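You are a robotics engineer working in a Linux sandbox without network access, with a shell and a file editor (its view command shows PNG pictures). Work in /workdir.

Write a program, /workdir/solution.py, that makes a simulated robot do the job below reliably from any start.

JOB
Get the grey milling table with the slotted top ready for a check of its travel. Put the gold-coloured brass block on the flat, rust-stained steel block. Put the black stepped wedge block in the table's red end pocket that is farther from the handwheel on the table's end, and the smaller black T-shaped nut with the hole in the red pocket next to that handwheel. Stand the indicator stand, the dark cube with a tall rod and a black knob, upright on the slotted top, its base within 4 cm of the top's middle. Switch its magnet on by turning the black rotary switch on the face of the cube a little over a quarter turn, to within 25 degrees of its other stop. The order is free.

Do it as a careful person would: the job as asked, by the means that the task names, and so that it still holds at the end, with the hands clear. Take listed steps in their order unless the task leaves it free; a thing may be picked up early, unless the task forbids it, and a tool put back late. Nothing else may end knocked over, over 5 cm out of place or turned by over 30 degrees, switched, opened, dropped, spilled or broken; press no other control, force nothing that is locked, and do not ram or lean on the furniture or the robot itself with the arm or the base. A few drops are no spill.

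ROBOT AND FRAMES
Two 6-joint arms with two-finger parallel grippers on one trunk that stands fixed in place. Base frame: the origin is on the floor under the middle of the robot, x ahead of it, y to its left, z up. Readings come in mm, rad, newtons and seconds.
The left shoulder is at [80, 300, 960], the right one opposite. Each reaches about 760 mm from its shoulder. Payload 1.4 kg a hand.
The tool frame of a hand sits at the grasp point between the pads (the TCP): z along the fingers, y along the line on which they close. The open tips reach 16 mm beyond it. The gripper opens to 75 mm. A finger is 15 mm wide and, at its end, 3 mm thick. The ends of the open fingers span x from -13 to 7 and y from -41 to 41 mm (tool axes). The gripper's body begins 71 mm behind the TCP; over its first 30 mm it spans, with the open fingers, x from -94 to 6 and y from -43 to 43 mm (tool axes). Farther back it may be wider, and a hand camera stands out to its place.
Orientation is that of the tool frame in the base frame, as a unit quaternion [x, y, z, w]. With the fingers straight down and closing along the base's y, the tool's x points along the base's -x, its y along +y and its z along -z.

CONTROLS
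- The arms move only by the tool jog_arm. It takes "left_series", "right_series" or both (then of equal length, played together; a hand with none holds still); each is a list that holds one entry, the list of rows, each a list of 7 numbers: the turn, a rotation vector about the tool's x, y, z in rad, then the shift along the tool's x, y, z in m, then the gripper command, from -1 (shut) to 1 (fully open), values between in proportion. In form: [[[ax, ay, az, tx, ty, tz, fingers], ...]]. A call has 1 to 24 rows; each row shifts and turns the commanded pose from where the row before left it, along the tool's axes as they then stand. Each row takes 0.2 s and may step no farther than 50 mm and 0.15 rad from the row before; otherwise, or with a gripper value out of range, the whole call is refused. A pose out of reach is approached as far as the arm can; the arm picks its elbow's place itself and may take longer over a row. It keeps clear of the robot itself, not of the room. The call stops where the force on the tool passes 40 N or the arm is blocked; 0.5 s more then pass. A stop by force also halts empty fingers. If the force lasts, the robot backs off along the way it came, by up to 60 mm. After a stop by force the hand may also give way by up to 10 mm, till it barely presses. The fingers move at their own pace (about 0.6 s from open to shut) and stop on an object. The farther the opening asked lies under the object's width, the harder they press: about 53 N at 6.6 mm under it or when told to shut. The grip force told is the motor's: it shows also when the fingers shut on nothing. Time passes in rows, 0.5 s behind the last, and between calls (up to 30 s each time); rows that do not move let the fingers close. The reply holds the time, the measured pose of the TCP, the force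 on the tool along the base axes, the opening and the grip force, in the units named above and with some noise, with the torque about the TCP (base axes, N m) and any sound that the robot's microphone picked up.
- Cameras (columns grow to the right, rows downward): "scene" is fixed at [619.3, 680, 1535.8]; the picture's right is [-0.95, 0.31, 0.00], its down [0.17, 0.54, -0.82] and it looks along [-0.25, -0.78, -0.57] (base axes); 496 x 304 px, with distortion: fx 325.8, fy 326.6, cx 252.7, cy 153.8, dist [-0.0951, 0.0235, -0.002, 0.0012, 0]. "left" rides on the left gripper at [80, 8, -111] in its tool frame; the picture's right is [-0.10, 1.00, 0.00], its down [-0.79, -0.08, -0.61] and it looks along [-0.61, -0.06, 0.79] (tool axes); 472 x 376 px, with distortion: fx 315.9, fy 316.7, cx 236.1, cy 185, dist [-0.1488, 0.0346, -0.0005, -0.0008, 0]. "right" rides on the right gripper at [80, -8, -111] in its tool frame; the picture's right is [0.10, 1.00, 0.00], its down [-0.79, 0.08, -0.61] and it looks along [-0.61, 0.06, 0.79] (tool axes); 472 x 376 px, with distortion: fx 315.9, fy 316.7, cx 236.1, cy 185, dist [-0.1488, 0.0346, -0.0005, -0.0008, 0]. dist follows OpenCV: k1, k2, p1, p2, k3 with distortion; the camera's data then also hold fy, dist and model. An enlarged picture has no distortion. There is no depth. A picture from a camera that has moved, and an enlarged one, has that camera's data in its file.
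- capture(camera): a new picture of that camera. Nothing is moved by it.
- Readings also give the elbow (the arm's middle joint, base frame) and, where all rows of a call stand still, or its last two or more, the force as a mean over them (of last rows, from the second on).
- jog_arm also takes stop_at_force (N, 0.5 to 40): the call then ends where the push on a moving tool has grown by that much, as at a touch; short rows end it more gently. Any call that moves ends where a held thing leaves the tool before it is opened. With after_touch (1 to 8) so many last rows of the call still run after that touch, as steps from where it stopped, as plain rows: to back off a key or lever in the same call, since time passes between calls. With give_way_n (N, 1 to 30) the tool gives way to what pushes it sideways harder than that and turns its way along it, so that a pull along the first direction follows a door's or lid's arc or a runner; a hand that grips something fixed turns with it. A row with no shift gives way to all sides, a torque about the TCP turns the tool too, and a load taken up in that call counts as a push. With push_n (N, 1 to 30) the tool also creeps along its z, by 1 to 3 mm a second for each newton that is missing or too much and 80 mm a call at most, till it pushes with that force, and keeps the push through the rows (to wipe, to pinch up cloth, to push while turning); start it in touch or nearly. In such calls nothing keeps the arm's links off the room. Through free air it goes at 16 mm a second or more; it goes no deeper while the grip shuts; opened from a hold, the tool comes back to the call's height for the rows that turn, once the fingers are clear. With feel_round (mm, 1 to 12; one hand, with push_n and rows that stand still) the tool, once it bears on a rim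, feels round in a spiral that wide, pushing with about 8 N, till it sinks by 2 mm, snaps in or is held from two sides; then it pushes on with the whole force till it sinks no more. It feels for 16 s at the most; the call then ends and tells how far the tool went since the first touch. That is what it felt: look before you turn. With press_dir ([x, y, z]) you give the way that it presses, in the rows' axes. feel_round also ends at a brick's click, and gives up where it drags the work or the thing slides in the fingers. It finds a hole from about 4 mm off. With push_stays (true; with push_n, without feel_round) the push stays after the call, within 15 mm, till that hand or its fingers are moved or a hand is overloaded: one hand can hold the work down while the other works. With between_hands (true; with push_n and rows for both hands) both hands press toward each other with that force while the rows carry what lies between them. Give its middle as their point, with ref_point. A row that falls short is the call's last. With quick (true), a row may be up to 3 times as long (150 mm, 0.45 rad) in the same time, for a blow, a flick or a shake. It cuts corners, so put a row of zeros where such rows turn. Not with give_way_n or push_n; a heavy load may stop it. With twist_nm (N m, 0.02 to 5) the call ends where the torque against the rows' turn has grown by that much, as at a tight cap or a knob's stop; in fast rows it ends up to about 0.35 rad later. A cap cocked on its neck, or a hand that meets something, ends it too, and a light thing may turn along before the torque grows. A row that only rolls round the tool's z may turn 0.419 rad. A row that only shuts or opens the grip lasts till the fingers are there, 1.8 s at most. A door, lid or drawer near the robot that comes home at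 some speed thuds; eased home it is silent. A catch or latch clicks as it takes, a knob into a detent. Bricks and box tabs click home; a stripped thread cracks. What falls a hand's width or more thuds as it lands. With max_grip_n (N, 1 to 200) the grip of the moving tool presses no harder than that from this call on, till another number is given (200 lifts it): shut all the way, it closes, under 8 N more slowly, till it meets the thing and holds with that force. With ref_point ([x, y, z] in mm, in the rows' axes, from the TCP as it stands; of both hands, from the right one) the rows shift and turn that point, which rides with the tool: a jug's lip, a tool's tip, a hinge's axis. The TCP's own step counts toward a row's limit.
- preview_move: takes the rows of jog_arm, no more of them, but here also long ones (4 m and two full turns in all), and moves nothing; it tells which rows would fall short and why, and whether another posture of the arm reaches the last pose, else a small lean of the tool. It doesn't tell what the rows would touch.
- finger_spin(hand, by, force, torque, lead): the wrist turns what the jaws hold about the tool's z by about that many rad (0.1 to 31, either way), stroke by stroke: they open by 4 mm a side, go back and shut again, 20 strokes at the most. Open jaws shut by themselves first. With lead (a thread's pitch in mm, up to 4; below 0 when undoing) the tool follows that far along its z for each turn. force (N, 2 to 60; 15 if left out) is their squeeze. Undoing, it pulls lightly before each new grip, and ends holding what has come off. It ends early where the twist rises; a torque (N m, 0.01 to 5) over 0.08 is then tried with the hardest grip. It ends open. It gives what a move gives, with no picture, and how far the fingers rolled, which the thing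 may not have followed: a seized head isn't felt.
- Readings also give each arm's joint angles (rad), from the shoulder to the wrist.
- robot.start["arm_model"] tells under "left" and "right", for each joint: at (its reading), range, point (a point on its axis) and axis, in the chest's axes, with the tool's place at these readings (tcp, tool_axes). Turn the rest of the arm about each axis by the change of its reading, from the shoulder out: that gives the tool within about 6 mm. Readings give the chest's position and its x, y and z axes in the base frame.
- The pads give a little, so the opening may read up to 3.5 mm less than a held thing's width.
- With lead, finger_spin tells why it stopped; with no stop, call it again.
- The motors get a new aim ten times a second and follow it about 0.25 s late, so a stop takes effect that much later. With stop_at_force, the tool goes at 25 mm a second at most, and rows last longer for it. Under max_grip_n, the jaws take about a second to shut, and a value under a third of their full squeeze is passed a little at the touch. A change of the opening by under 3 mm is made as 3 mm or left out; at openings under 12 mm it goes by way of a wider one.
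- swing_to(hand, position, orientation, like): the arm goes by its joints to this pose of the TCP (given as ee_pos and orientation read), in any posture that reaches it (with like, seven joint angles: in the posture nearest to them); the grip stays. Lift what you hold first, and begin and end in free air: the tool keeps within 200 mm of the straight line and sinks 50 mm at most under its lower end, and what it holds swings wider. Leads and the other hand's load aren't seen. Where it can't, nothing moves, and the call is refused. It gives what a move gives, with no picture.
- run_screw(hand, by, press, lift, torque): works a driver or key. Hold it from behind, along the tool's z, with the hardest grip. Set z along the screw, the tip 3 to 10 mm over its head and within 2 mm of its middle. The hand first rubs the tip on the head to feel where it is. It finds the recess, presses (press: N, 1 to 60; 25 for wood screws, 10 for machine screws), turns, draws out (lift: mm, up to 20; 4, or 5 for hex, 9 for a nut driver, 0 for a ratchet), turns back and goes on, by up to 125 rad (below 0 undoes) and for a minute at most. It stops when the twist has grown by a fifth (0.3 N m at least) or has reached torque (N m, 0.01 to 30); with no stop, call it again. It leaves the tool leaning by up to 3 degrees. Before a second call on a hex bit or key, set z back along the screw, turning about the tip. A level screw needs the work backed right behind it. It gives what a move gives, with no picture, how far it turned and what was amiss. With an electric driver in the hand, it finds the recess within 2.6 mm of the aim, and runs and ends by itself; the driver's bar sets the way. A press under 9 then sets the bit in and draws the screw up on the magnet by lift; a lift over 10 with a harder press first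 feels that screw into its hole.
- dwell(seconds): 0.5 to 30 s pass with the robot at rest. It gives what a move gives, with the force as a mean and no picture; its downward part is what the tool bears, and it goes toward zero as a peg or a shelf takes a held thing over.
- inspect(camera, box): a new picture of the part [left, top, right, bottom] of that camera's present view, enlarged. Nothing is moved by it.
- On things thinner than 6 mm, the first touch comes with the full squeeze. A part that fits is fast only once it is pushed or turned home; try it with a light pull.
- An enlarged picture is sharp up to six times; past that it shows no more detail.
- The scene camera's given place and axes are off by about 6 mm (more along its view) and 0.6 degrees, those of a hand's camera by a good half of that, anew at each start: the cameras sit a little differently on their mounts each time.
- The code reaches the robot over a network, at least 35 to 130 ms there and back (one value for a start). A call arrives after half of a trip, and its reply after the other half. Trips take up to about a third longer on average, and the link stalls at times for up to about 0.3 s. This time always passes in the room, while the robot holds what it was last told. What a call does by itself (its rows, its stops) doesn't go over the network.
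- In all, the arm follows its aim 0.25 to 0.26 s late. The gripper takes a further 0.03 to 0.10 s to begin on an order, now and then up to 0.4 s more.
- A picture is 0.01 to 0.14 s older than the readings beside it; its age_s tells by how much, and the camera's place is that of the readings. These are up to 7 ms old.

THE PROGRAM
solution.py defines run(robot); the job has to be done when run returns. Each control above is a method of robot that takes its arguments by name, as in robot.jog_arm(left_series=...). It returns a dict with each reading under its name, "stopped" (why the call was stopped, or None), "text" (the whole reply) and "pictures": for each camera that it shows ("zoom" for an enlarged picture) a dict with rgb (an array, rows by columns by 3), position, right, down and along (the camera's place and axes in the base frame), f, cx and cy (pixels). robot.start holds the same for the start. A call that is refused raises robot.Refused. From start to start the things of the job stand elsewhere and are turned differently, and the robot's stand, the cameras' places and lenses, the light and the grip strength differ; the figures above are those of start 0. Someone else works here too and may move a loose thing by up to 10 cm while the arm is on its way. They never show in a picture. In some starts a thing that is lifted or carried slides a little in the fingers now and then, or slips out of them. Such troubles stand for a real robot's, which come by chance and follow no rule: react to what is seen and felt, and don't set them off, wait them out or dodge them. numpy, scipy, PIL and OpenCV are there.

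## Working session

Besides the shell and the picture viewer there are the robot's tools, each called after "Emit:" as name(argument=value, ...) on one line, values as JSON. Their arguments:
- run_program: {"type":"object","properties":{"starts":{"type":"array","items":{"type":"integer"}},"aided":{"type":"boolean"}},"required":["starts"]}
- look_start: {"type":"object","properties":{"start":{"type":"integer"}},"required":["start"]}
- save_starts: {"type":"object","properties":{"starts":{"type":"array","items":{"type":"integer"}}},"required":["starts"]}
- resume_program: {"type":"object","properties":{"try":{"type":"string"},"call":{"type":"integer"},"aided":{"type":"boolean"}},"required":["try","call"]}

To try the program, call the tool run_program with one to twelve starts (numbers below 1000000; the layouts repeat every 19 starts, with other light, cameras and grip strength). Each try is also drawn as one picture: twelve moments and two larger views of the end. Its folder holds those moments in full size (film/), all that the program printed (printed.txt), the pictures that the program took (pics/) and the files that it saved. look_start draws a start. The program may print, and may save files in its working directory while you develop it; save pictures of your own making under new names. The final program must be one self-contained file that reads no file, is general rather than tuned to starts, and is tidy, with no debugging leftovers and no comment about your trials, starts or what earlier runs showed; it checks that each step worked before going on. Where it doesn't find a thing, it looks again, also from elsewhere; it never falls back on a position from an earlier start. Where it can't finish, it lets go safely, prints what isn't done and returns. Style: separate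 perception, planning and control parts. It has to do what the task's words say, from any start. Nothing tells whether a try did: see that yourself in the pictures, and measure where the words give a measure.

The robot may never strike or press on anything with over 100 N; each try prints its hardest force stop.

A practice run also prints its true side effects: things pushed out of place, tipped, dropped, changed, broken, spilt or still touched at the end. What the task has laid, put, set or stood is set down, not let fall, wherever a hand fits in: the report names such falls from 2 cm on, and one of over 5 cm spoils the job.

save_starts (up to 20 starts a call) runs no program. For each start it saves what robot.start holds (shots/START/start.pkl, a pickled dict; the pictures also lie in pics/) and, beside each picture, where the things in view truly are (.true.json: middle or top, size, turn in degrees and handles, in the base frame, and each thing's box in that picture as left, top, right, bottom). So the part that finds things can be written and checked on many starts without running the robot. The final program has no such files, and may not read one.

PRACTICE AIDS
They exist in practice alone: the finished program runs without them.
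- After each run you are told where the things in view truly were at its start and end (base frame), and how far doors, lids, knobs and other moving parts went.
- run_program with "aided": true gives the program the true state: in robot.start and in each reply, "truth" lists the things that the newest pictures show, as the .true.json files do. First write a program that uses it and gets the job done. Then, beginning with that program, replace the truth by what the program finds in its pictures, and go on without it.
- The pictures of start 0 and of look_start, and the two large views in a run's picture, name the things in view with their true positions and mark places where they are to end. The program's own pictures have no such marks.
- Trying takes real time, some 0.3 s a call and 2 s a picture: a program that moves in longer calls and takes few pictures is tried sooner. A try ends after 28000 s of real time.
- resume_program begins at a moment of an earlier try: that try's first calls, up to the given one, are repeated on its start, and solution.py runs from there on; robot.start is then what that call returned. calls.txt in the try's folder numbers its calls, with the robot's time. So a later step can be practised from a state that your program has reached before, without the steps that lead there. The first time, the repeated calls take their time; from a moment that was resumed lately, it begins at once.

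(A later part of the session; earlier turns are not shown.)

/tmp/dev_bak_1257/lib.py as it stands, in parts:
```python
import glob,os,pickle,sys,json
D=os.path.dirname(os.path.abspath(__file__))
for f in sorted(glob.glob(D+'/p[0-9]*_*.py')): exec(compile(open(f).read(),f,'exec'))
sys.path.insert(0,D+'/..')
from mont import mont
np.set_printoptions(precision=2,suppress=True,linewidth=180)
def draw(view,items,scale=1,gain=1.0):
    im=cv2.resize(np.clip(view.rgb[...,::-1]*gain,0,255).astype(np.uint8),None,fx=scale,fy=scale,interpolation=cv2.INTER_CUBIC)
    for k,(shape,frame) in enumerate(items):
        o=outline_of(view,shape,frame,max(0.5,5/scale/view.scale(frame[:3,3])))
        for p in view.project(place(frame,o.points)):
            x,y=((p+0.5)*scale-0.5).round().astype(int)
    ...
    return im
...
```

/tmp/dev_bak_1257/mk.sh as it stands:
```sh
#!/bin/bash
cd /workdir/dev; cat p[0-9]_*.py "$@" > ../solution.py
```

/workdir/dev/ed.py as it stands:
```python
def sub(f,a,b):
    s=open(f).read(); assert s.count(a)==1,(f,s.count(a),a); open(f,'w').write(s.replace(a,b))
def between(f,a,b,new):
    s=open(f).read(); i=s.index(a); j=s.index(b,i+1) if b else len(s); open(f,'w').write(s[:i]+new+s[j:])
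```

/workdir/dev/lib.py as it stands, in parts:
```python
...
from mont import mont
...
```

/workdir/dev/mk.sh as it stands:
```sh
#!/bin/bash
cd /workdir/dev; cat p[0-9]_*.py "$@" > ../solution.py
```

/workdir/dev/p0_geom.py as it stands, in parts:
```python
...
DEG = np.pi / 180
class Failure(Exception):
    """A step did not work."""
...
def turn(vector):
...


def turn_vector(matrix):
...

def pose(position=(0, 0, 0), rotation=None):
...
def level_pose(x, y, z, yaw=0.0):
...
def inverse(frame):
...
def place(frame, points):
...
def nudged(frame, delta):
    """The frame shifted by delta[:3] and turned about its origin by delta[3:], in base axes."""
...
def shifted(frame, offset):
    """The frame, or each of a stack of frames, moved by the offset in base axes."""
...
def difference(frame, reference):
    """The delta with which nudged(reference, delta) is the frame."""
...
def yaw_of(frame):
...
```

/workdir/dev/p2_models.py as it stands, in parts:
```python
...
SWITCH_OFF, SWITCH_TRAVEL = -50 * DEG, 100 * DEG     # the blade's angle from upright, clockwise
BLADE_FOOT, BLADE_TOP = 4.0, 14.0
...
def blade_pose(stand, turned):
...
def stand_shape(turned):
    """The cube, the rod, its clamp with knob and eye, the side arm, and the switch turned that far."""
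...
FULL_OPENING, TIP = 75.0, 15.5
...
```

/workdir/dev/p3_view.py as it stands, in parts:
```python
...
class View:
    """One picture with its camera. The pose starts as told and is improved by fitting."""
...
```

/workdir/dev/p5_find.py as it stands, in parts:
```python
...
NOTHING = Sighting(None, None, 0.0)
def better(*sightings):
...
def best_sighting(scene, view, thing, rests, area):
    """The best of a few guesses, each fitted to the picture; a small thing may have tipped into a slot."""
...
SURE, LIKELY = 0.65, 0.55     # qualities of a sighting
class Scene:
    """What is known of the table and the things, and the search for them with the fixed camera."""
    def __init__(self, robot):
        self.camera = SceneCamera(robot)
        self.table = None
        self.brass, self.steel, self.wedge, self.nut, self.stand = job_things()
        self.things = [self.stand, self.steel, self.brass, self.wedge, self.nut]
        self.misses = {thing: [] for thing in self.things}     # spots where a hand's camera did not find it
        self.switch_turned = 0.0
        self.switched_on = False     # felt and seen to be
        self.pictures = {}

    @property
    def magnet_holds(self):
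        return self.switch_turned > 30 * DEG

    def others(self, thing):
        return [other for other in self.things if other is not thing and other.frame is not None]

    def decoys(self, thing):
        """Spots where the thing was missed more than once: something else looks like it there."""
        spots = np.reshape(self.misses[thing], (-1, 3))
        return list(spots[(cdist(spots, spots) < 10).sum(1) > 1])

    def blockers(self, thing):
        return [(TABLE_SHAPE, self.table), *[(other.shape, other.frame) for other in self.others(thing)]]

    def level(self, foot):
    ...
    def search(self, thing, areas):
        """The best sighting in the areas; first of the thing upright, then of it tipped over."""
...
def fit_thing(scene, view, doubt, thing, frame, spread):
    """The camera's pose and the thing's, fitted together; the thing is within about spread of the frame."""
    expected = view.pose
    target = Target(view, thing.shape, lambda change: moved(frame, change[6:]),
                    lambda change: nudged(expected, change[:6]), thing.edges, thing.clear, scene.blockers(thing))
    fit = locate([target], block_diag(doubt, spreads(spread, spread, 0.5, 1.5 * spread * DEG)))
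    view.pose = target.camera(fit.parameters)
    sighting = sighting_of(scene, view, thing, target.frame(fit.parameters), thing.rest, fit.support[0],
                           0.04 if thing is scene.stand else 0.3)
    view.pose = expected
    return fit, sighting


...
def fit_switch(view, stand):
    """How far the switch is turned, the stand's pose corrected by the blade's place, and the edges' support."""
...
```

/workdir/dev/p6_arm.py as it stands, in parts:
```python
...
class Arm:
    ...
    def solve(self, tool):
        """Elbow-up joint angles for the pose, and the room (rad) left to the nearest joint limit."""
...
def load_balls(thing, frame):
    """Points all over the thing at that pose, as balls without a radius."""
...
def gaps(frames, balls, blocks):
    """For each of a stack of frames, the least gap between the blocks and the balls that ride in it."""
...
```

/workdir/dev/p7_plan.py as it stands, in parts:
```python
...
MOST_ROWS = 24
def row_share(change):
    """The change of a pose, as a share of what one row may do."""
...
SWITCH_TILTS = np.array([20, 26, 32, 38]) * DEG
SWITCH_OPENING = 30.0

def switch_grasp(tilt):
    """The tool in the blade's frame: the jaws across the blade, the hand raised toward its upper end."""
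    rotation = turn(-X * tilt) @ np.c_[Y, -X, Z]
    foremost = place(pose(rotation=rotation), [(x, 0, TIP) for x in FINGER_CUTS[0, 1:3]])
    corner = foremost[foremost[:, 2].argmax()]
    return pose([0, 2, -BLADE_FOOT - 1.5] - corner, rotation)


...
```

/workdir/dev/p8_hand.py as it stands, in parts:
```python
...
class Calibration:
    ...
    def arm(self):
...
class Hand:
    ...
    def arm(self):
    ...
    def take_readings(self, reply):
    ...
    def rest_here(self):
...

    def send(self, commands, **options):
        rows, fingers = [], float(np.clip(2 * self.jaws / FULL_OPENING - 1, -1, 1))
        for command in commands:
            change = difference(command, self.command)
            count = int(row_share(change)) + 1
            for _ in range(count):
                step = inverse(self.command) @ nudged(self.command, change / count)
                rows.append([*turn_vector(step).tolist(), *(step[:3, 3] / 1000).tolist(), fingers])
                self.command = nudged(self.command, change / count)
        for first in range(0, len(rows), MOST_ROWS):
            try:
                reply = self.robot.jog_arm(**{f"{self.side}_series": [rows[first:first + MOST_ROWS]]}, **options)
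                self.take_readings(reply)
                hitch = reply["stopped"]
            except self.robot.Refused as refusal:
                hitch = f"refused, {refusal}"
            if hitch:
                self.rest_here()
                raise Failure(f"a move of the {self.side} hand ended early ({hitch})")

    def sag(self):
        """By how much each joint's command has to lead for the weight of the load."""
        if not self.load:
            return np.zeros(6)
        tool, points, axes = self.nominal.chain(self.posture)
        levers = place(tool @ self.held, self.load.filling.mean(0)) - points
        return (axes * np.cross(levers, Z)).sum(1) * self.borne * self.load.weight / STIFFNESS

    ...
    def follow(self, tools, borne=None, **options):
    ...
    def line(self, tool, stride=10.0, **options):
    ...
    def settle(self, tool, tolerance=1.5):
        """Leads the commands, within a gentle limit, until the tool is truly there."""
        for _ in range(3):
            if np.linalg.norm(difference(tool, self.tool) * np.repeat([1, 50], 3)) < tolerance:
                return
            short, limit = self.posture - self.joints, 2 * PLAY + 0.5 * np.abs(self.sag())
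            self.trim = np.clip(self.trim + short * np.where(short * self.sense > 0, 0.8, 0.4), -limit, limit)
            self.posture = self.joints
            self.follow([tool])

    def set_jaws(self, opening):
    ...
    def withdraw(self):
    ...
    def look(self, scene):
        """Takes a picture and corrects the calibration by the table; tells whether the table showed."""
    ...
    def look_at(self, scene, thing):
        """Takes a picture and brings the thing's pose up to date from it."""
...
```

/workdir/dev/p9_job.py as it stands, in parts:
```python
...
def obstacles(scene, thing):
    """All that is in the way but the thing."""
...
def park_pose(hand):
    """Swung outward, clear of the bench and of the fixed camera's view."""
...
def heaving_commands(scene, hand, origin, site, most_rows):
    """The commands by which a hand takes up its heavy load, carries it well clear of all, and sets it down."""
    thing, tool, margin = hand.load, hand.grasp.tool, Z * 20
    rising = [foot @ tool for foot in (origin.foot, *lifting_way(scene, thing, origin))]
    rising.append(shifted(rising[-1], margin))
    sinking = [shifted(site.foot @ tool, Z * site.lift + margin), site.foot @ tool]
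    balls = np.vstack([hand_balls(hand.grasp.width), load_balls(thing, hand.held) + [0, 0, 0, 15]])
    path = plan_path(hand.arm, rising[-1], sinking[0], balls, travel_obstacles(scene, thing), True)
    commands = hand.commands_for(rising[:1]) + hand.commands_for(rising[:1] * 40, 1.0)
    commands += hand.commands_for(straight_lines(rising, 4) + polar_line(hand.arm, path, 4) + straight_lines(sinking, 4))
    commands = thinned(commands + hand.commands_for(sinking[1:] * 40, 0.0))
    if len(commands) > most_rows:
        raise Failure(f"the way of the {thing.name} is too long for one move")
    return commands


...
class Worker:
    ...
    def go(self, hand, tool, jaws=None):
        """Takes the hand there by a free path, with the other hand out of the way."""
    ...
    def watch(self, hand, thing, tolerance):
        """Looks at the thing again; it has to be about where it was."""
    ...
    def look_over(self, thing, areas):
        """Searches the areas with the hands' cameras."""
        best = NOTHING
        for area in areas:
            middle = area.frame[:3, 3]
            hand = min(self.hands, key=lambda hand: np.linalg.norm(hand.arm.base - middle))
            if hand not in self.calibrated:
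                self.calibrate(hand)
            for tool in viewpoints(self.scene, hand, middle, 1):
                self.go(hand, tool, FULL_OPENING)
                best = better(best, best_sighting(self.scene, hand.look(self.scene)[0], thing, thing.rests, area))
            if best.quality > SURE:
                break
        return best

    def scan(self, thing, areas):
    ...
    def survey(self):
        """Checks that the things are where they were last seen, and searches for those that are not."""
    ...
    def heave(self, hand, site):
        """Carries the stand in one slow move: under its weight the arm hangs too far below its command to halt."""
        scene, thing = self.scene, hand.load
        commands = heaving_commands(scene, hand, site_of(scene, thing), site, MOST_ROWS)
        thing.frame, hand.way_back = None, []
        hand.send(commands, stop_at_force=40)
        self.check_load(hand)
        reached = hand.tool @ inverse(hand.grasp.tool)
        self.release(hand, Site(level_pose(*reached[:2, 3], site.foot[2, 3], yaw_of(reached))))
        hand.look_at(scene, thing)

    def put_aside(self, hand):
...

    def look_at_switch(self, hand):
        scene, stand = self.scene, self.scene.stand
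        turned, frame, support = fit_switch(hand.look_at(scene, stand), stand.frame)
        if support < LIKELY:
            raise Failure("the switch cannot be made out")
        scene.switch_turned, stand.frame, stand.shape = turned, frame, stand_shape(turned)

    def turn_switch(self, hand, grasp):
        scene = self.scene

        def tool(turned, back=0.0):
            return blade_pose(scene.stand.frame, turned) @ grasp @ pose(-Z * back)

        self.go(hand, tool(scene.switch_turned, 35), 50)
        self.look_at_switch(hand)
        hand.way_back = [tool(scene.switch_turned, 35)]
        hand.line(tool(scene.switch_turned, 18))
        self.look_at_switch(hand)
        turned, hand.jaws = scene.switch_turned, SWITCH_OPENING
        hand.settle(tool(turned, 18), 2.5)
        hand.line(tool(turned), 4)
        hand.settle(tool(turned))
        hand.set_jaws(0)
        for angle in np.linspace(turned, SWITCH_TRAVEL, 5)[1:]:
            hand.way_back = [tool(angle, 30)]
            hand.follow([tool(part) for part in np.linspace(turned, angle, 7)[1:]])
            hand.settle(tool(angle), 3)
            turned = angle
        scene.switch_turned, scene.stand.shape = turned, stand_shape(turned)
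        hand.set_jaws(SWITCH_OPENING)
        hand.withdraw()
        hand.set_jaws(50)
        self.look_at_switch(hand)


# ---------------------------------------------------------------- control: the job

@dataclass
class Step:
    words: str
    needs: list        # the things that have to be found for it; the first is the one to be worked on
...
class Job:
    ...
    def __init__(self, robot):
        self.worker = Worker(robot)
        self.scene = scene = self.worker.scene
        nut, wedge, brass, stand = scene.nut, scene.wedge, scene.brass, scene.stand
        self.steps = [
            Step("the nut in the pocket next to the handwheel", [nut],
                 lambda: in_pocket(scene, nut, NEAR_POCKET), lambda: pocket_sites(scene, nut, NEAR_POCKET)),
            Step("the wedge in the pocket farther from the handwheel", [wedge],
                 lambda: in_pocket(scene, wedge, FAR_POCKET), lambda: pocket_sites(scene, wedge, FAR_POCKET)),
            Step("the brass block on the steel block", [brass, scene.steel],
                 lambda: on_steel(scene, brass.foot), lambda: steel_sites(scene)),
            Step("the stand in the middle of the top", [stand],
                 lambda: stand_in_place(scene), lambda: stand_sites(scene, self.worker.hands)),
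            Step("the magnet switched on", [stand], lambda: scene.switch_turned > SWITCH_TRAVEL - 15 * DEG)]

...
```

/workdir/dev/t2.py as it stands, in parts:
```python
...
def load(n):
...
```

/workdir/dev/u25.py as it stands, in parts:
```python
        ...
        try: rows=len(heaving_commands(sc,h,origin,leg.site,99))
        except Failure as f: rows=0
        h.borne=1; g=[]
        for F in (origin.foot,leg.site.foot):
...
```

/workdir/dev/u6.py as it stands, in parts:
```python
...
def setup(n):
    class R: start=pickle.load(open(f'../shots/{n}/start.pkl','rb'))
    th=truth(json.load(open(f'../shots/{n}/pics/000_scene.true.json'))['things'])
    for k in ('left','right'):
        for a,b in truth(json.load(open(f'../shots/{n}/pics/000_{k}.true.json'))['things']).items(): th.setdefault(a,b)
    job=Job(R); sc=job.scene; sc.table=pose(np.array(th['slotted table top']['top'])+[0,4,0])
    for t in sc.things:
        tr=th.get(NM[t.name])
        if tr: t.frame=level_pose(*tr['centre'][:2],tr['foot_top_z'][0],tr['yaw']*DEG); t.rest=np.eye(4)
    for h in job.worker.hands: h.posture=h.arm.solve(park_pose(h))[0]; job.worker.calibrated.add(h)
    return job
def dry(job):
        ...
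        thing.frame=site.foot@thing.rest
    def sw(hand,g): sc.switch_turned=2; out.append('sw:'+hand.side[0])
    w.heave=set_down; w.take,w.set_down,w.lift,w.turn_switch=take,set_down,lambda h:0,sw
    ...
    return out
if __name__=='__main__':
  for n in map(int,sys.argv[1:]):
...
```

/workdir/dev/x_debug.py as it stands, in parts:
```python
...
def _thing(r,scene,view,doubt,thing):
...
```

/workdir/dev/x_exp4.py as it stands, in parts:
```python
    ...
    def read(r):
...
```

View /workdir/v/a.png

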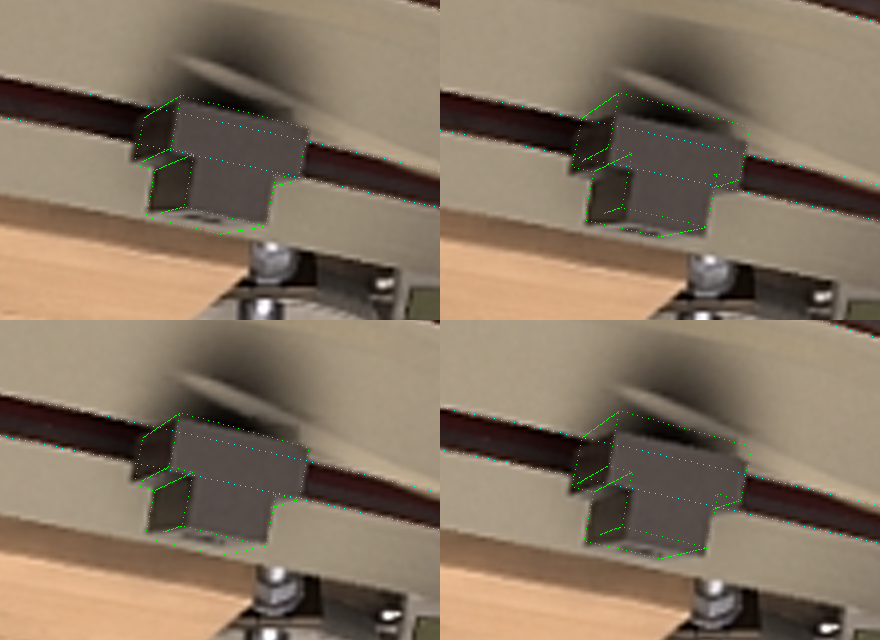

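```bash
cd /workdir/dev; cat > u27.py <<'EOF'
from lib import *
import re
for R in sorted(glob.glob('../runs/01[0167]_start*/'))+sorted(glob.glob('../runs/00[89]_start*/')):
    if not os.path.exists(R+'table.pkl'): continue
    tb=pickle.load(open(R+'table.pkl','rb')); log=open(R+'log.txt').read()
    for f in sorted(glob.glob(R+'d*_thing.pkl')):
        d=pickle.load(open(f,'rb'))
        if d['name_'] not in ('T-nut','wedge block'): continue
        sc=Scene(None); sc.table=tb['table']; t=sc.nut if d['name_']=='T-nut' else sc.wedge; t.rest=np.eye(4); t.frame=d['frame']
        n=int(f[-13:-10]); m=re.search(r'\[%d \d+s\]   thing .*? (\d\.\d\d) .*err \[(.*?)\]'%n,log)
        if not m or d['found'] is None: continue
        true=d['found'][:3,3]-np.array(m.group(2).split(),float)
        v=View(d['pic']); mount=None; out=[]
        v.fixtures=[]
        for kind in ('dark','any'):
            t.edges=kind
            for sp in (1.0,3.0):
                v.pose=d['expected']; fit,s=fit_thing(sc,v,d['doubt'],t,t.frame,sp)
                out.append('%s%.0f %.2f e%.1f'%(kind[0],sp,s.quality,np.linalg.norm((s.frame[:3,3]-true)[:2]) if s.frame is not None else -1))
        print(R[8:-1],n,t.name[:3],'was',m.group(1),'start e%.1f'%np.linalg.norm((d['frame'][:3,3]-true)[:2]),*out,sep='  ',flush=True)
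EOF
timeout 550 python3 u27.py
```

```text
010_start4  29  T-n  was  0.02  start e67.5  d1 0.02 e67.0  d3 0.04 e74.0  a1 0.05 e67.0  a3 0.07 e66.6
010_start4  45  T-n  was  0.80  start e0.1  d1 0.80 e0.5  d3 0.80 e0.7  a1 0.79 e0.5  a3 0.79 e0.7
010_start4  47  T-n  was  0.77  start e0.5  d1 0.77 e1.2  d3 0.77 e1.4  a1 0.79 e1.2  a3 0.79 e1.3
010_start4  61  T-n  was  0.91  start e3.2  d1 0.91 e0.7  d3 0.92 e0.2  a1 0.84 e0.7  a3 0.86 e0.1
010_start4  63  wed  was  0.73  start e0.4  d1 0.73 e1.6  d3 0.74 e2.3  a1 0.74 e1.6  a3 0.74 e2.2
010_start4  66  wed  was  0.71  start e1.6  d1 0.71 e1.1  d3 0.70 e1.0  a1 0.81 e1.1  a3 0.81 e1.0
010_start6  30  T-n  was  0.88  start e0.3  d1 0.88 e0.3  d3 0.88 e0.4  a1 0.89 e0.3  a3 0.89 e0.4
010_start6  32  T-n  was  0.89  start e0.3  d1 0.89 e0.2  d3 0.89 e0.4  a1 0.90 e0.2  a3 0.90 e0.4
010_start6  47  T-n  was  0.95  start e2.0  d1 0.95 e0.8  d3 0.95 e0.7  a1 0.91 e0.8  a3 0.93 e0.7
010_start6  55  wed  was  0.93  start e0.1  d1 0.88 e0.3  d3 0.89 e0.5  a1 0.87 e0.3  a3 0.88 e0.5
010_start6  57  wed  was  0.93  start e0.4  d1 0.57 e0.4  d3 0.57 e0.9  a1 0.58 e0.4  a3 0.58 e0.8
010_start6  71  wed  was  0.94  start e2.0  d1 0.94 e1.8  d3 0.94 e1.5  a1 0.92 e1.8  a3 0.92 e1.3
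011_start4  29  T-n  was  0.83  start e0.5  d1 0.83 e0.8  d3 0.82 e1.3  a1 0.83 e0.8  a3 0.83 e1.3
011_start4  31  T-n  was  0.83  start e0.7  d1 0.83 e0.9  d3 0.83 e1.0  a1 0.84 e0.9  a3 0.84 e1.1
011_start4  46  T-n  was  0.88  start e2.7  d1 0.88 e1.4  d3 0.89 e0.6  a1 0.85 e1.4  a3 0.86 e0.7
011_start4  48  wed  was  0.03  start e72.3  d1 0.03 e72.1  d3 0.03 e71.9  a1 0.04 e72.3  a3 0.04 e72.3
011_start4  68  wed  was  0.90  start e0.5  d1 0.86 e0.7  d3 0.86 e0.8  a1 0.87 e0.7  a3 0.86 e0.9
011_start4  71  wed  was  0.91  start e0.8  d1 0.89 e0.9  d3 0.89 e1.1  a1 0.89 e0.9  a3 0.89 e1.1
011_start4  96  wed  was  0.80  start e0.4  d1 0.77 e0.2  d3 0.77 e0.4  a1 0.77 e0.2  a3 0.78 e0.3
011_start4  99  wed  was  0.83  start e0.2  d1 0.71 e0.5  d3 0.73 e4.0  a1 0.71 e0.5  a3 0.74 e4.1
011_start4  114  wed  was  0.87  start e1.1  d1 0.87 e0.4  d3 0.88 e1.2  a1 0.85 e0.5  a3 0.86 e1.3
011_start6  30  T-n  was  0.86  start e0.3  d1 0.86 e0.3  d3 0.86 e0.4  a1 0.88 e0.3  a3 0.88 e0.4
011_start6  32  T-n  was  0.89  start e0.3  d1 0.89 e0.1  d3 0.89 e0.2  a1 0.90 e0.1  a3 0.90 e0.2
011_start6  47  T-n  was  0.94  start e1.4  d1 0.94 e0.7  d3 0.95 e0.6  a1 0.91 e0.6  a3 0.94 e0.5
011_start6  55  wed  was  0.94  start e0.0  d1 0.90 e0.2  d3 0.90 e0.3  a1 0.88 e0.2  a3 0.89 e0.3
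011_start6  57  wed  was  0.92  start e0.2  d1 0.58 e0.3  d3 0.59 e0.8  a1 0.58 e0.3  a3 0.59 e0.8
011_start6  70  wed  was  0.95  start e1.0  d1 0.95 e0.7  d3 0.95 e0.9  a1 0.91 e0.7  a3 0.91 e0.8
016_start4  29  T-n  was  0.81  start e0.5  d1 0.81 e0.9  d3 0.81 e1.5  a1 0.83 e0.9  a3 0.82 e1.5
016_start4  31  T-n  was  0.83  start e0.9  d1 0.83 e0.9  d3 0.83 e0.9  a1 0.85 e0.9  a3 0.85 e0.9
016_start4  46  T-n  was  0.87  start e1.5  d1 0.87 e0.8  d3 0.88 e0.4  a1 0.83 e0.8  a3 0.83 e0.4
016_start4  48  wed  was  0.68  start e0.5  d1 0.68 e1.9  d3 0.69 e2.6  a1 0.69 e1.9  a3 0.70 e2.6
016_start4  51  wed  was  0.70  start e1.9  d1 0.70 e1.5  d3 0.67 e1.4  a1 0.79 e1.5  a3 0.79 e1.4
016_start4  65  wed  was  0.85  start e3.1  d1 0.85 e1.7  d3 0.85 e0.9  a1 0.81 e1.7  a3 0.81 e0.8
016_start6  30  T-n  was  0.88  start e0.3  d1 0.88 e0.4  d3 0.88 e0.5  a1 0.89 e0.4  a3 0.89 e0.5
016_start6  32  T-n  was  0.88  start e0.4  d1 0.88 e0.1  d3 0.88 e0.3  a1 0.90 e0.1  a3 0.90 e0.3
016_start6  45  T-n  was  0.94  start e1.0  d1 0.94 e0.3  d3 0.90 e0.1  a1 0.94 e0.2  a3 0.94 e0.2
016_start6  53  wed  was  0.93  start e0.0  d1 0.88 e0.5  d3 0.91 e0.9  a1 0.88 e0.5  a3 0.88 e0.9
016_start6  55  wed  was  0.91  start e0.5  d1 0.57 e0.5  d3 0.58 e1.0  a1 0.58 e0.5  a3 0.58 e0.8
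016_start6  67  wed  was  0.95  start e3.0  d1 0.95 e1.4  d3 0.95 e1.4  a1 0.89 e1.4  a3 0.89 e1.4
017_start11  28  T-n  was  0.90  start e0.4  d1 0.90 e0.4  d3 0.90 e0.7  a1 0.90 e0.4  a3 0.90 e0.7
017_start11  30  T-n  was  0.94  start e0.4  d1 0.94 e0.4  d3 0.94 e0.3  a1 0.93 e0.4  a3 0.93 e0.3
017_start11  43  T-n  was  0.97  start e1.5  d1 0.97 e0.6  d3 0.97 e0.5  a1 0.97 e0.6  a3 0.97 e0.5
017_start11  45  wed  was  0.83  start e0.2  d1 0.83 e0.7  d3 0.83 e1.3  a1 0.90 e0.7  a3 0.90 e1.2
017_start11  47  wed  was  0.93  start e0.6  d1 0.93 e0.9  d3 0.93 e2.2  a1 0.97 e0.9  a3 0.97 e2.1
017_start11  63  wed  was  0.96  start e4.0  d1 0.96 e3.0  d3 0.96 e1.0  a1 0.93 e3.0  a3 0.94 e1.0
017_start14  30  T-n  was  0.84  start e0.3  d1 0.84 e0.6  d3 0.84 e1.0  a1 0.87 e0.6  a3 0.87 e0.9
017_start14  33  T-n  was  0.86  start e0.6  d1 0.86 e1.2  d3 0.85 e1.5  a1 0.88 e1.2  a3 0.88 e1.5
017_start14  46  T-n  was  0.82  start e4.6  d1 0.82 e2.6  d3 0.94 e0.6  a1 0.74 e2.8  a3 0.89 e0.6
017_start14  48  wed  was  0.04  start e91.6  d1 0.04 e91.1  d3 0.03 e87.9  a1 0.04 e91.1  a3 0.03 e88.8
017_start14  63  wed  was  0.81  start e0.6  d1 0.81 e0.7  d3 0.83 e1.5  a1 0.81 e0.7  a3 0.83 e1.5
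017_start14  65  wed  was  0.81  start e0.6  d1 0.81 e1.1  d3 0.78 e3.0  a1 0.80 e1.2  a3 0.80 e2.9
017_start14  79  wed  was  0.88  start e0.5  d1 0.88 e0.9  d3 0.88 e1.4  a1 0.86 e1.0  a3 0.86 e1.6
017_start3  28  T-n  was  0.85  start e1.0  d1 0.85 e0.7  d3 0.83 e0.8  a1 0.90 e0.7  a3 0.91 e0.8
017_start3  30  T-n  was  0.87  start e0.7  d1 0.87 e0.6  d3 0.87 e0.7  a1 0.90 e0.7  a3 0.91 e0.8
017_start3  45  T-n  was  0.90  start e3.9  d1 0.90 e1.2  d3 0.94 e0.9  a1 0.86 e1.2  a3 0.90 e0.9
017_start3  47  wed  was  0.80  start e0.4  d1 0.80 e0.3  d3 0.81 e0.0  a1 0.88 e0.3  a3 0.88 e0.1
017_start3  49  wed  was  0.82  start e0.3  d1 0.82 e0.7  d3 0.86 e1.3  a1 0.92 e0.7  a3 0.92 e1.4
017_start3  65  wed  was  0.86  start e1.1  d1 0.86 e0.5  d3 0.86 e0.5  a1 0.83 e0.5  a3 0.83 e0.4
017_start9  29  T-n  was  0.13  start e29.1  d1 0.13 e29.6  d3 0.18 e28.5  a1 0.18 e29.9  a3 0.23 e31.7
017_start9  105  T-n  was  0.43  start e0.7  d1 0.32 e1.0  d3 0.43 e3.4  a1 0.43 e2.7  a3 0.50 e3.8
017_start9  113  T-n  was  0.42  start e0.7  d1 0.27 e0.8  d3 0.42 e5.0  a1 0.33 e2.6  a3 0.50 e4.9
017_start9  185  wed  was  0.87  start e0.7  d1 0.87 e0.8  d3 0.87 e1.0  a1 0.93 e0.8  a3 0.93 e1.0
017_start9  187  wed  was  0.78  start e0.8  d1 0.78 e1.4  d3 0.78 e1.7  a1 0.92 e1.4  a3 0.92 e1.7
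017_start9  202  wed  was  0.87  start e3.0  d1 0.87 e2.2  d3 0.87 e1.1  a1 0.88 e2.1  a3 0.88 e0.8
008_start0  28  T-n  was  0.87  start e1.2  d1 0.87 e0.9  d3 0.87 e0.8  a1 0.89 e1.0  a3 0.89 e0.9
008_start0  30  T-n  was  0.72  start e0.8  d1 0.73 e1.4  d3 0.72 e2.7  a1 0.92 e0.7  a3 0.92 e0.8
008_start0  53  T-n  was  0.61  start e2.5  d1 0.74 e1.3  d3 0.74 e0.7  a1 0.76 e1.4  a3 0.76 e0.8
008_start0  55  wed  was  0.85  start e0.8  d1 0.85 e0.6  d3 0.85 e0.3  a1 0.89 e0.6  a3 0.89 e0.4
008_start0  58  wed  was  0.77  start e0.4  d1 0.77 e0.5  d3 0.78 e1.4  a1 0.89 e0.4  a3 0.89 e1.4
008_start0  87  wed  was  0.71  start e1.5  d1 0.84 e0.4  d3 0.84 e0.7  a1 0.83 e0.6  a3 0.83 e1.0
008_start6  30  T-n  was  0.85  start e0.3  d1 0.86 e0.2  d3 0.85 e0.4  a1 0.88 e0.2  a3 0.87 e0.4
008_start6  33  T-n  was  0.87  start e0.4  d1 0.87 e0.2  d3 0.87 e0.1  a1 0.90 e0.3  a3 0.90 e0.1
008_start6  54  T-n  was  0.43  start e2.2  d1 0.72 e1.4  d3 0.74 e0.6  a1 0.74 e1.3  a3 0.75 e0.6
008_start9  30  T-n  was  0.87  start e0.4  d1 0.87 e0.9  d3 0.87 e1.8  a1 0.91 e0.9  a3 0.90 e1.7
008_start9  33  T-n  was  0.87  start e1.9  d1 0.87 e2.1  d3 0.87 e2.6  a1 0.89 e2.1  a3 0.89 e2.6
008_start9  58  T-n  was  0.44  start e3.1  d1 0.94 e2.4  d3 0.95 e1.7  a1 0.90 e2.4  a3 0.91 e1.7
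008_start9  90  wed  was  0.81  start e0.7  d1 0.81 e0.7  d3 0.81 e0.9  a1 0.87 e0.7  a3 0.88 e0.9
008_start9  93  wed  was  0.89  start e0.9  d1 0.88 e1.7  d3 0.89 e2.3  a1 0.96 e1.7  a3 0.96 e2.3
008_start9  120  wed  was  0.54  start e2.0  d1 0.89 e0.9  d3 0.89 e0.9  a1 0.87 e0.9  a3 0.87 e0.9
009_start0  28  T-n  was  0.69  start e1.3  d1 0.68 e1.6  d3 0.69 e2.9  a1 0.87 e1.0  a3 0.87 e1.0
009_start0  31  T-n  was  0.16  start e109.6  d1 0.03 e110.2  d3 0.03 e114.8  a1 0.03 e110.2  a3 0.03 e114.9
009_start4  40  T-n  was  0.79  start e204.2  d1 0.77 e203.0  d3 0.78 e200.5  a1 0.78 e203.0  a3 0.80 e200.5
009_start4  45  T-n  was  0.78  start e202.6  d1 0.78 e202.1  d3 0.79 e201.4  a1 0.83 e202.1  a3 0.83 e201.4
009_start4  71  T-n  was  0.74  start e395.6  d1 0.86 e394.5  d3 0.87 e394.3  a1 0.80 e394.5  a3 0.81 e394.3
009_start4  73  wed  was  0.76  start e67.0  d1 0.76 e67.9  d3 0.76 e69.4  a1 0.78 e67.9  a3 0.78 e69.4
009_start4  79  wed  was  0.72  start e72.6  d1 0.70 e72.2  d3 0.74 e71.5  a1 0.79 e72.1  a3 0.82 e71.3
```

```bash
cd /workdir/dev; cat > /tmp/e3.py <<'EOF'
from ed import *
f='p5_find.py'
sub(f,"lambda change: nudged(expected, change[:6]), thing.edges, thing.clear, scene.blockers(thing))","lambda change: nudged(expected, change[:6]), \"any\", thing.clear, scene.blockers(thing))")
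sub(f,'''        self.switch_turned = 0.0
        self.switched_on = False     # felt and seen to be
''','''        self.switch_turned = 0.0
        self.switch_felt = False     # whether the jaws have held its blade all the way to the stop
''')
sub(f,'''    def others(self, thing):''','''    @property
    def switched_on(self):
        return self.switch_felt and self.switch_turned > SWITCH_TRAVEL - 15 * DEG

    def note_switch(self, turned):
        self.switch_turned, self.stand.shape = turned, stand_shape(turned)

    def others(self, thing):''')
f='p8_hand.py'
between(f,'    def send(self, commands','    def sag(self):','''    def reaches(self, commands):
        """Whether no command lies farther beyond the joints' limits than the present one."""
        room = self.nominal.solve(np.array([self.command, *commands]))[1]
        return room.min() > min(room[0], 0) - 0.02

    def rows_for(self, commands):
        rows, fingers = [], float(np.clip(2 * self.jaws / FULL_OPENING - 1, -1, 1))
        for command in commands:
            change = difference(command, self.command)
            count = int(row_share(change)) + 1
            for _ in range(count):
                step = inverse(self.command) @ nudged(self.command, change / count)
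                rows.append([*turn_vector(step).tolist(), *(step[:3, 3] / 1000).tolist(), fingers])
                self.command = nudged(self.command, change / count)
        return rows

    def halt(self, reason):
        self.rest_here()
        raise Failure(f"a move of the {self.side} hand failed ({reason})")

    def send(self, commands, **options):
        if not self.reaches(commands):
            self.posture = self.joints
            raise Failure(f"a pose is out of the {self.side} hand's reach")
        rows = self.rows_for(commands)
        for first in range(0, len(rows), MOST_ROWS):
            try:
                reply = self.robot.jog_arm(**{f"{self.side}_series": [rows[first:first + MOST_ROWS]]}, **options)
            except self.robot.Refused as refusal:
                self.halt(refusal)
            self.take_readings(reply)
            if reply["stopped"]:
                self.halt(reply["stopped"])
        if self.miss(self.aim) > 50:
            self.halt("it ended far from its aim")

    def miss(self, tool):
        """How far the hand is from that pose, in about millimetres at its fingers."""
        return np.linalg.norm(difference(tool, self.tool) * np.repeat([1, 50], 3))

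''')
sub(f,"if np.linalg.norm(difference(tool, self.tool) * np.repeat([1, 50], 3)) < tolerance:","if self.miss(tool) < tolerance:")
f='p7_plan.py'
sub(f,'SWITCH_OPENING = 30.0','SWITCH_OPENING = 23.0')
sub(f,'[0, 2, -BLADE_FOOT - 1.5]','[0, 2, -BLADE_FOOT - 0.5]')
f='p9_job.py'
sub(f,'''    if len(commands) > most_rows:
        raise Failure(f"the way of the {thing.name} is too long for one move")
''','''    if len(commands) > most_rows or not hand.reaches(commands):
        raise Failure(f"the {thing.name} cannot be carried there in one move")
''')
sub(f,'''yaw_of(reached))))
        hand.look_at(scene, thing)
''','''yaw_of(reached))))
        self.survey()
''')
sub(f,'''        """Searches the areas with the hands' cameras."""
        best = NOTHING
''','''        """Searches the areas with the hands' cameras; only a sure sighting counts."""
''')
sub(f,'''                best = better(best, best_sighting(self.scene, hand.look(self.scene)[0], thing, thing.rests, area))
            if best.quality > SURE:
                break
        return best
''','''                sighting = best_sighting(self.scene, hand.look(self.scene)[0], thing, thing.rests, area)
                if sighting.quality > SURE:
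                    return sighting
        return NOTHING
''')
between(f,'    def look_at_switch(self','# ---------------------------------------------------------------- control: the job','''    def look_at_switch(self, hand):
        """Brings the stand's pose up to date, and the switch's angle if its blade shows clearly."""
        stand = self.scene.stand
        turned, frame, support = fit_switch(self.watch(hand, stand, 10), stand.frame)
        if support > LIKELY:
            stand.frame = frame
            self.scene.note_switch(turned)

    def turn_switch(self, hand, grasp):
        scene = self.scene

        def tool(back=0.0, more=0.0):
            return blade_pose(scene.stand.frame, scene.switch_turned + more) @ grasp @ pose(-Z * back)

        self.go(hand, tool(35), 50)
        self.look_at_switch(hand)
        hand.way_back = [tool(35)]
        hand.line(tool(18))
        self.look_at_switch(hand)
        hand.set_jaws(SWITCH_OPENING)
        hand.settle(tool(18), 2.5)
        hand.line(tool(), 4)
        hand.settle(tool())
        hand.set_jaws(0)
        for part in [0.0] + [(SWITCH_TRAVEL - scene.switch_turned) / 4] * 4:
            if part:
                hand.follow([tool(more=angle) for angle in np.linspace(0, part, 7)[1:]])
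                hand.settle(tool(more=part), 3)
            if not 4 < hand.opening < 16 or hand.miss(tool(more=part)) > 12:
                raise Failure("the jaws do not hold the switch")
            scene.note_switch(scene.switch_turned + part)
            hand.way_back = [tool(30)]
        scene.switch_felt = True
        hand.set_jaws(SWITCH_OPENING)
        hand.withdraw()
        hand.set_jaws(50)
        self.look_at_switch(hand)
        if not scene.switched_on:
            raise Failure("the switch did not stay at its stop")


''')
sub(f,"lambda: scene.switch_turned > SWITCH_TRAVEL - 15 * DEG)]","lambda: scene.switched_on)]")
sub('u6.py',"sc.switch_turned=2;","sc.switch_turned=2; sc.switch_felt=True;")
sub('u6.py',"h.posture=h.arm.solve(park_pose(h))[0];","h.posture=h.arm.solve(park_pose(h))[0]; h.command=park_pose(h);")
sub('u25.py',"        except Failure as f: rows=0\n","        except Failure as f: rows=0 if 'path' in str(f) else -1\n")
EOF
PYTHONPATH=. python3 /tmp/e3.py; (timeout 570 python3 u25.py 0 2 3 4 5 6 8 > /tmp/a.txt &  timeout 570 python3 u25.py 9 10 13 14 15 16 11 > /tmp/b.txt; wait); cat /tmp/a.txt /tmp/b.txt
```

```text
0 l18/5.3/t85/y10/g103,192 l18/5.3/t85/y0/g123,192 l18/5.3/t85/y-40/g160,192 l19/5.3/t85/y-40/g163,190 l18/5.3/t85/y-40/g156,180 l-1/5.5/t75/y-40/g154,177 l-1/5.6/t75/y0/g122,177 14
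2 r-1/5.3/t75/y-79/g194,106 r21/5.3/t85/y-79/g201,129 r21/5.3/t85/y-79/g204,109 r19/5.3/t85/y-69/g199,109 r-1/5.5/t75/y-79/g192,124 r20/6.8/t95/y-69/g201,111 r21/6.8/t95/y-79/g203,131 10
3 r0/4.7/t75/y16/g190,107 r0/4.8/t75/y16/g188,124 r0/4.9/t75/y16/g186,91 r0/5.2/t75/y16/g180,140 l19/5.3/t85/y16/g133,186 l-1/5.6/t75/y16/g98,175 l20/5.9/t75/y6/g147,171 12
4 r17/4.6/t75/y2/g166,77 r17/4.6/t75/y2/g170,91 r18/4.6/t75/y2/g126,144 r18/4.6/t75/y2/g143,139 r18/4.6/t75/y2/g110,140 r17/4.7/t65/y2/g135,125 r16/4.9/t65/y2/g154,75 15
5 l18/5.3/t85/y5/g90,193 l19/5.3/t85/y-45/g156,193 l19/5.3/t85/y-35/g156,193 l18/5.3/t85/y5/g109,192 l20/5.4/t85/y-45/g129,184 l18/5.7/t85/y15/g74,193 l-1/6.0/t75/y-35/g150,177 13
6 l23/4.7/t75/y-69/g105,174 l19/4.7/t75/y-19/g153,174 l20/4.7/t75/y1/g127,174 l18/4.7/t75/y11/g109,174 l20/4.7/t75/y-49/g139,174 l23/4.7/t75/y-69/g90,171 l-1/5.0/t75/y11/g84,158 16
8 l19/7.5/t95/y-4/g161,209 l19/7.5/t95/y-4/g143,207 l20/7.6/t95/y-4/g176,203 l19/7.6/t95/y16/g125,209 l18/9.6/t95/y36/g101,209 6
9 l22/7.8/t95/y-89/g118,197 r23/8.4/t85/y-89/g211,83 4
10 l20/5.3/t85/y-15/g148,193 l19/5.3/t85/y-25/g165,193 l19/5.3/t85/y-25/g176,192 l19/5.4/t85/y-15/g130,186 l18/5.7/t85/y25/g96,192 l-1/6.0/t75/y-25/g169,177 l19/6.3/t75/y-35/g173,177 12
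13 l20/4.6/t75/y-19/g123,168 l20/4.6/t75/y-19/g106,165 l19/4.6/t75/y-19/g90,156 l20/4.6/t75/y-19/g151,150 l19/4.7/t75/y-19/g155,134 l-1/5.1/t65/y-9/g103,150 l20/5.3/t85/y-19/g124,178 15
14 l19/10.8/t85/y-68/g137,194S l19/10.8/t85/y-68/g156,188S l-1/11.3/t85/y-68/g173,175S l19/11.7/t85/y-48/g185,187S l20/12.0/t95/y-88/g121,193S l18/12.2/t95/y-68/g187,162S l17/13.0/t95/y-48/g193,179S 10
15 l21/4.7/t75/y-87/g120,174 l21/4.7/t75/y-77/g137,174 l21/4.7/t75/y-37/g159,174 l21/4.7/t75/y-17/g131,174 l21/4.7/t75/y-67/g152,174 l20/4.7/t75/y-87/g104,171 l21/5.3/t85/y-77/g170,151 16
16 l20/5.3/t85/y-26/g176,193 l19/5.3/t85/y-6/g144,193 l20/5.3/t85/y-76/g145,193 l20/5.3/t85/y-86/g126,193 l19/5.3/t85/y-36/g184,192 l20/5.4/t85/y-76/g163,186 l-1/5.9/t75/y-6/g141,177 12
11 r19/4.6/t75/y-38/g154,131 r18/4.6/t75/y-38/g142,113 r18/4.6/t75/y-38/g125,96 r19/4.6/t75/y-38/g108,83 r19/4.6/t75/y-38/g101,105 r20/4.6/t75/y-38/g149,149 r20/4.7/t65/y-18/g105,106 18
```

```bash
cd /workdir/dev; cat > u28.py <<'EOF'
from u6 import *
def disturbed(seed):
    r=np.random.default_rng(seed); n=int(r.choice([0,2,3,4,5,6,8,9,10,11,13,14,15,16])); job=setup(n); sc=job.scene
    t=sc.things[seed%5]
    for _ in range(200):
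        a=r.uniform(0,2*np.pi); d=r.uniform(30,100)
        F=shifted(t.frame@level_pose(0,0,0,r.uniform(-0.5,0.5)),d*turn(Z*a)[0]); x,y,z=place(inverse(sc.table),F[:3,3])
        if z>-10 and not(abs(x)<72 and -165<y<155): continue
        if z<-10 and x<-125: continue
        if gaps(shifted(F,Z*6)[None],load_balls(t,t.rest),obstacles(sc,t))[0]>3: break
    t.frame=F
    return job,'%d L%d %s (%d,%d,%d)'%(seed,n,t.name[:5],x,y,yaw_of(F)/DEG)
if __name__=='__main__':
  seeds=range(int(sys.argv[1]),int(sys.argv[2])) if sys.argv[1]!='s' else map(int,sys.argv[2:])
  for seed in seeds:
    t=time.time(); job,name=disturbed(seed)
    try: out=dry(job)
    except Exception as e: out=['CRASH',repr(e)]
    print(name,*out,round(time.time()-t),flush=True)
EOF
./mk.sh x_debug.py; OMP_NUM_THREADS=1 nohup python3 u28.py 0 150 > /tmp/mc1.txt 2>&1 &
echo started
```

```text
started
```

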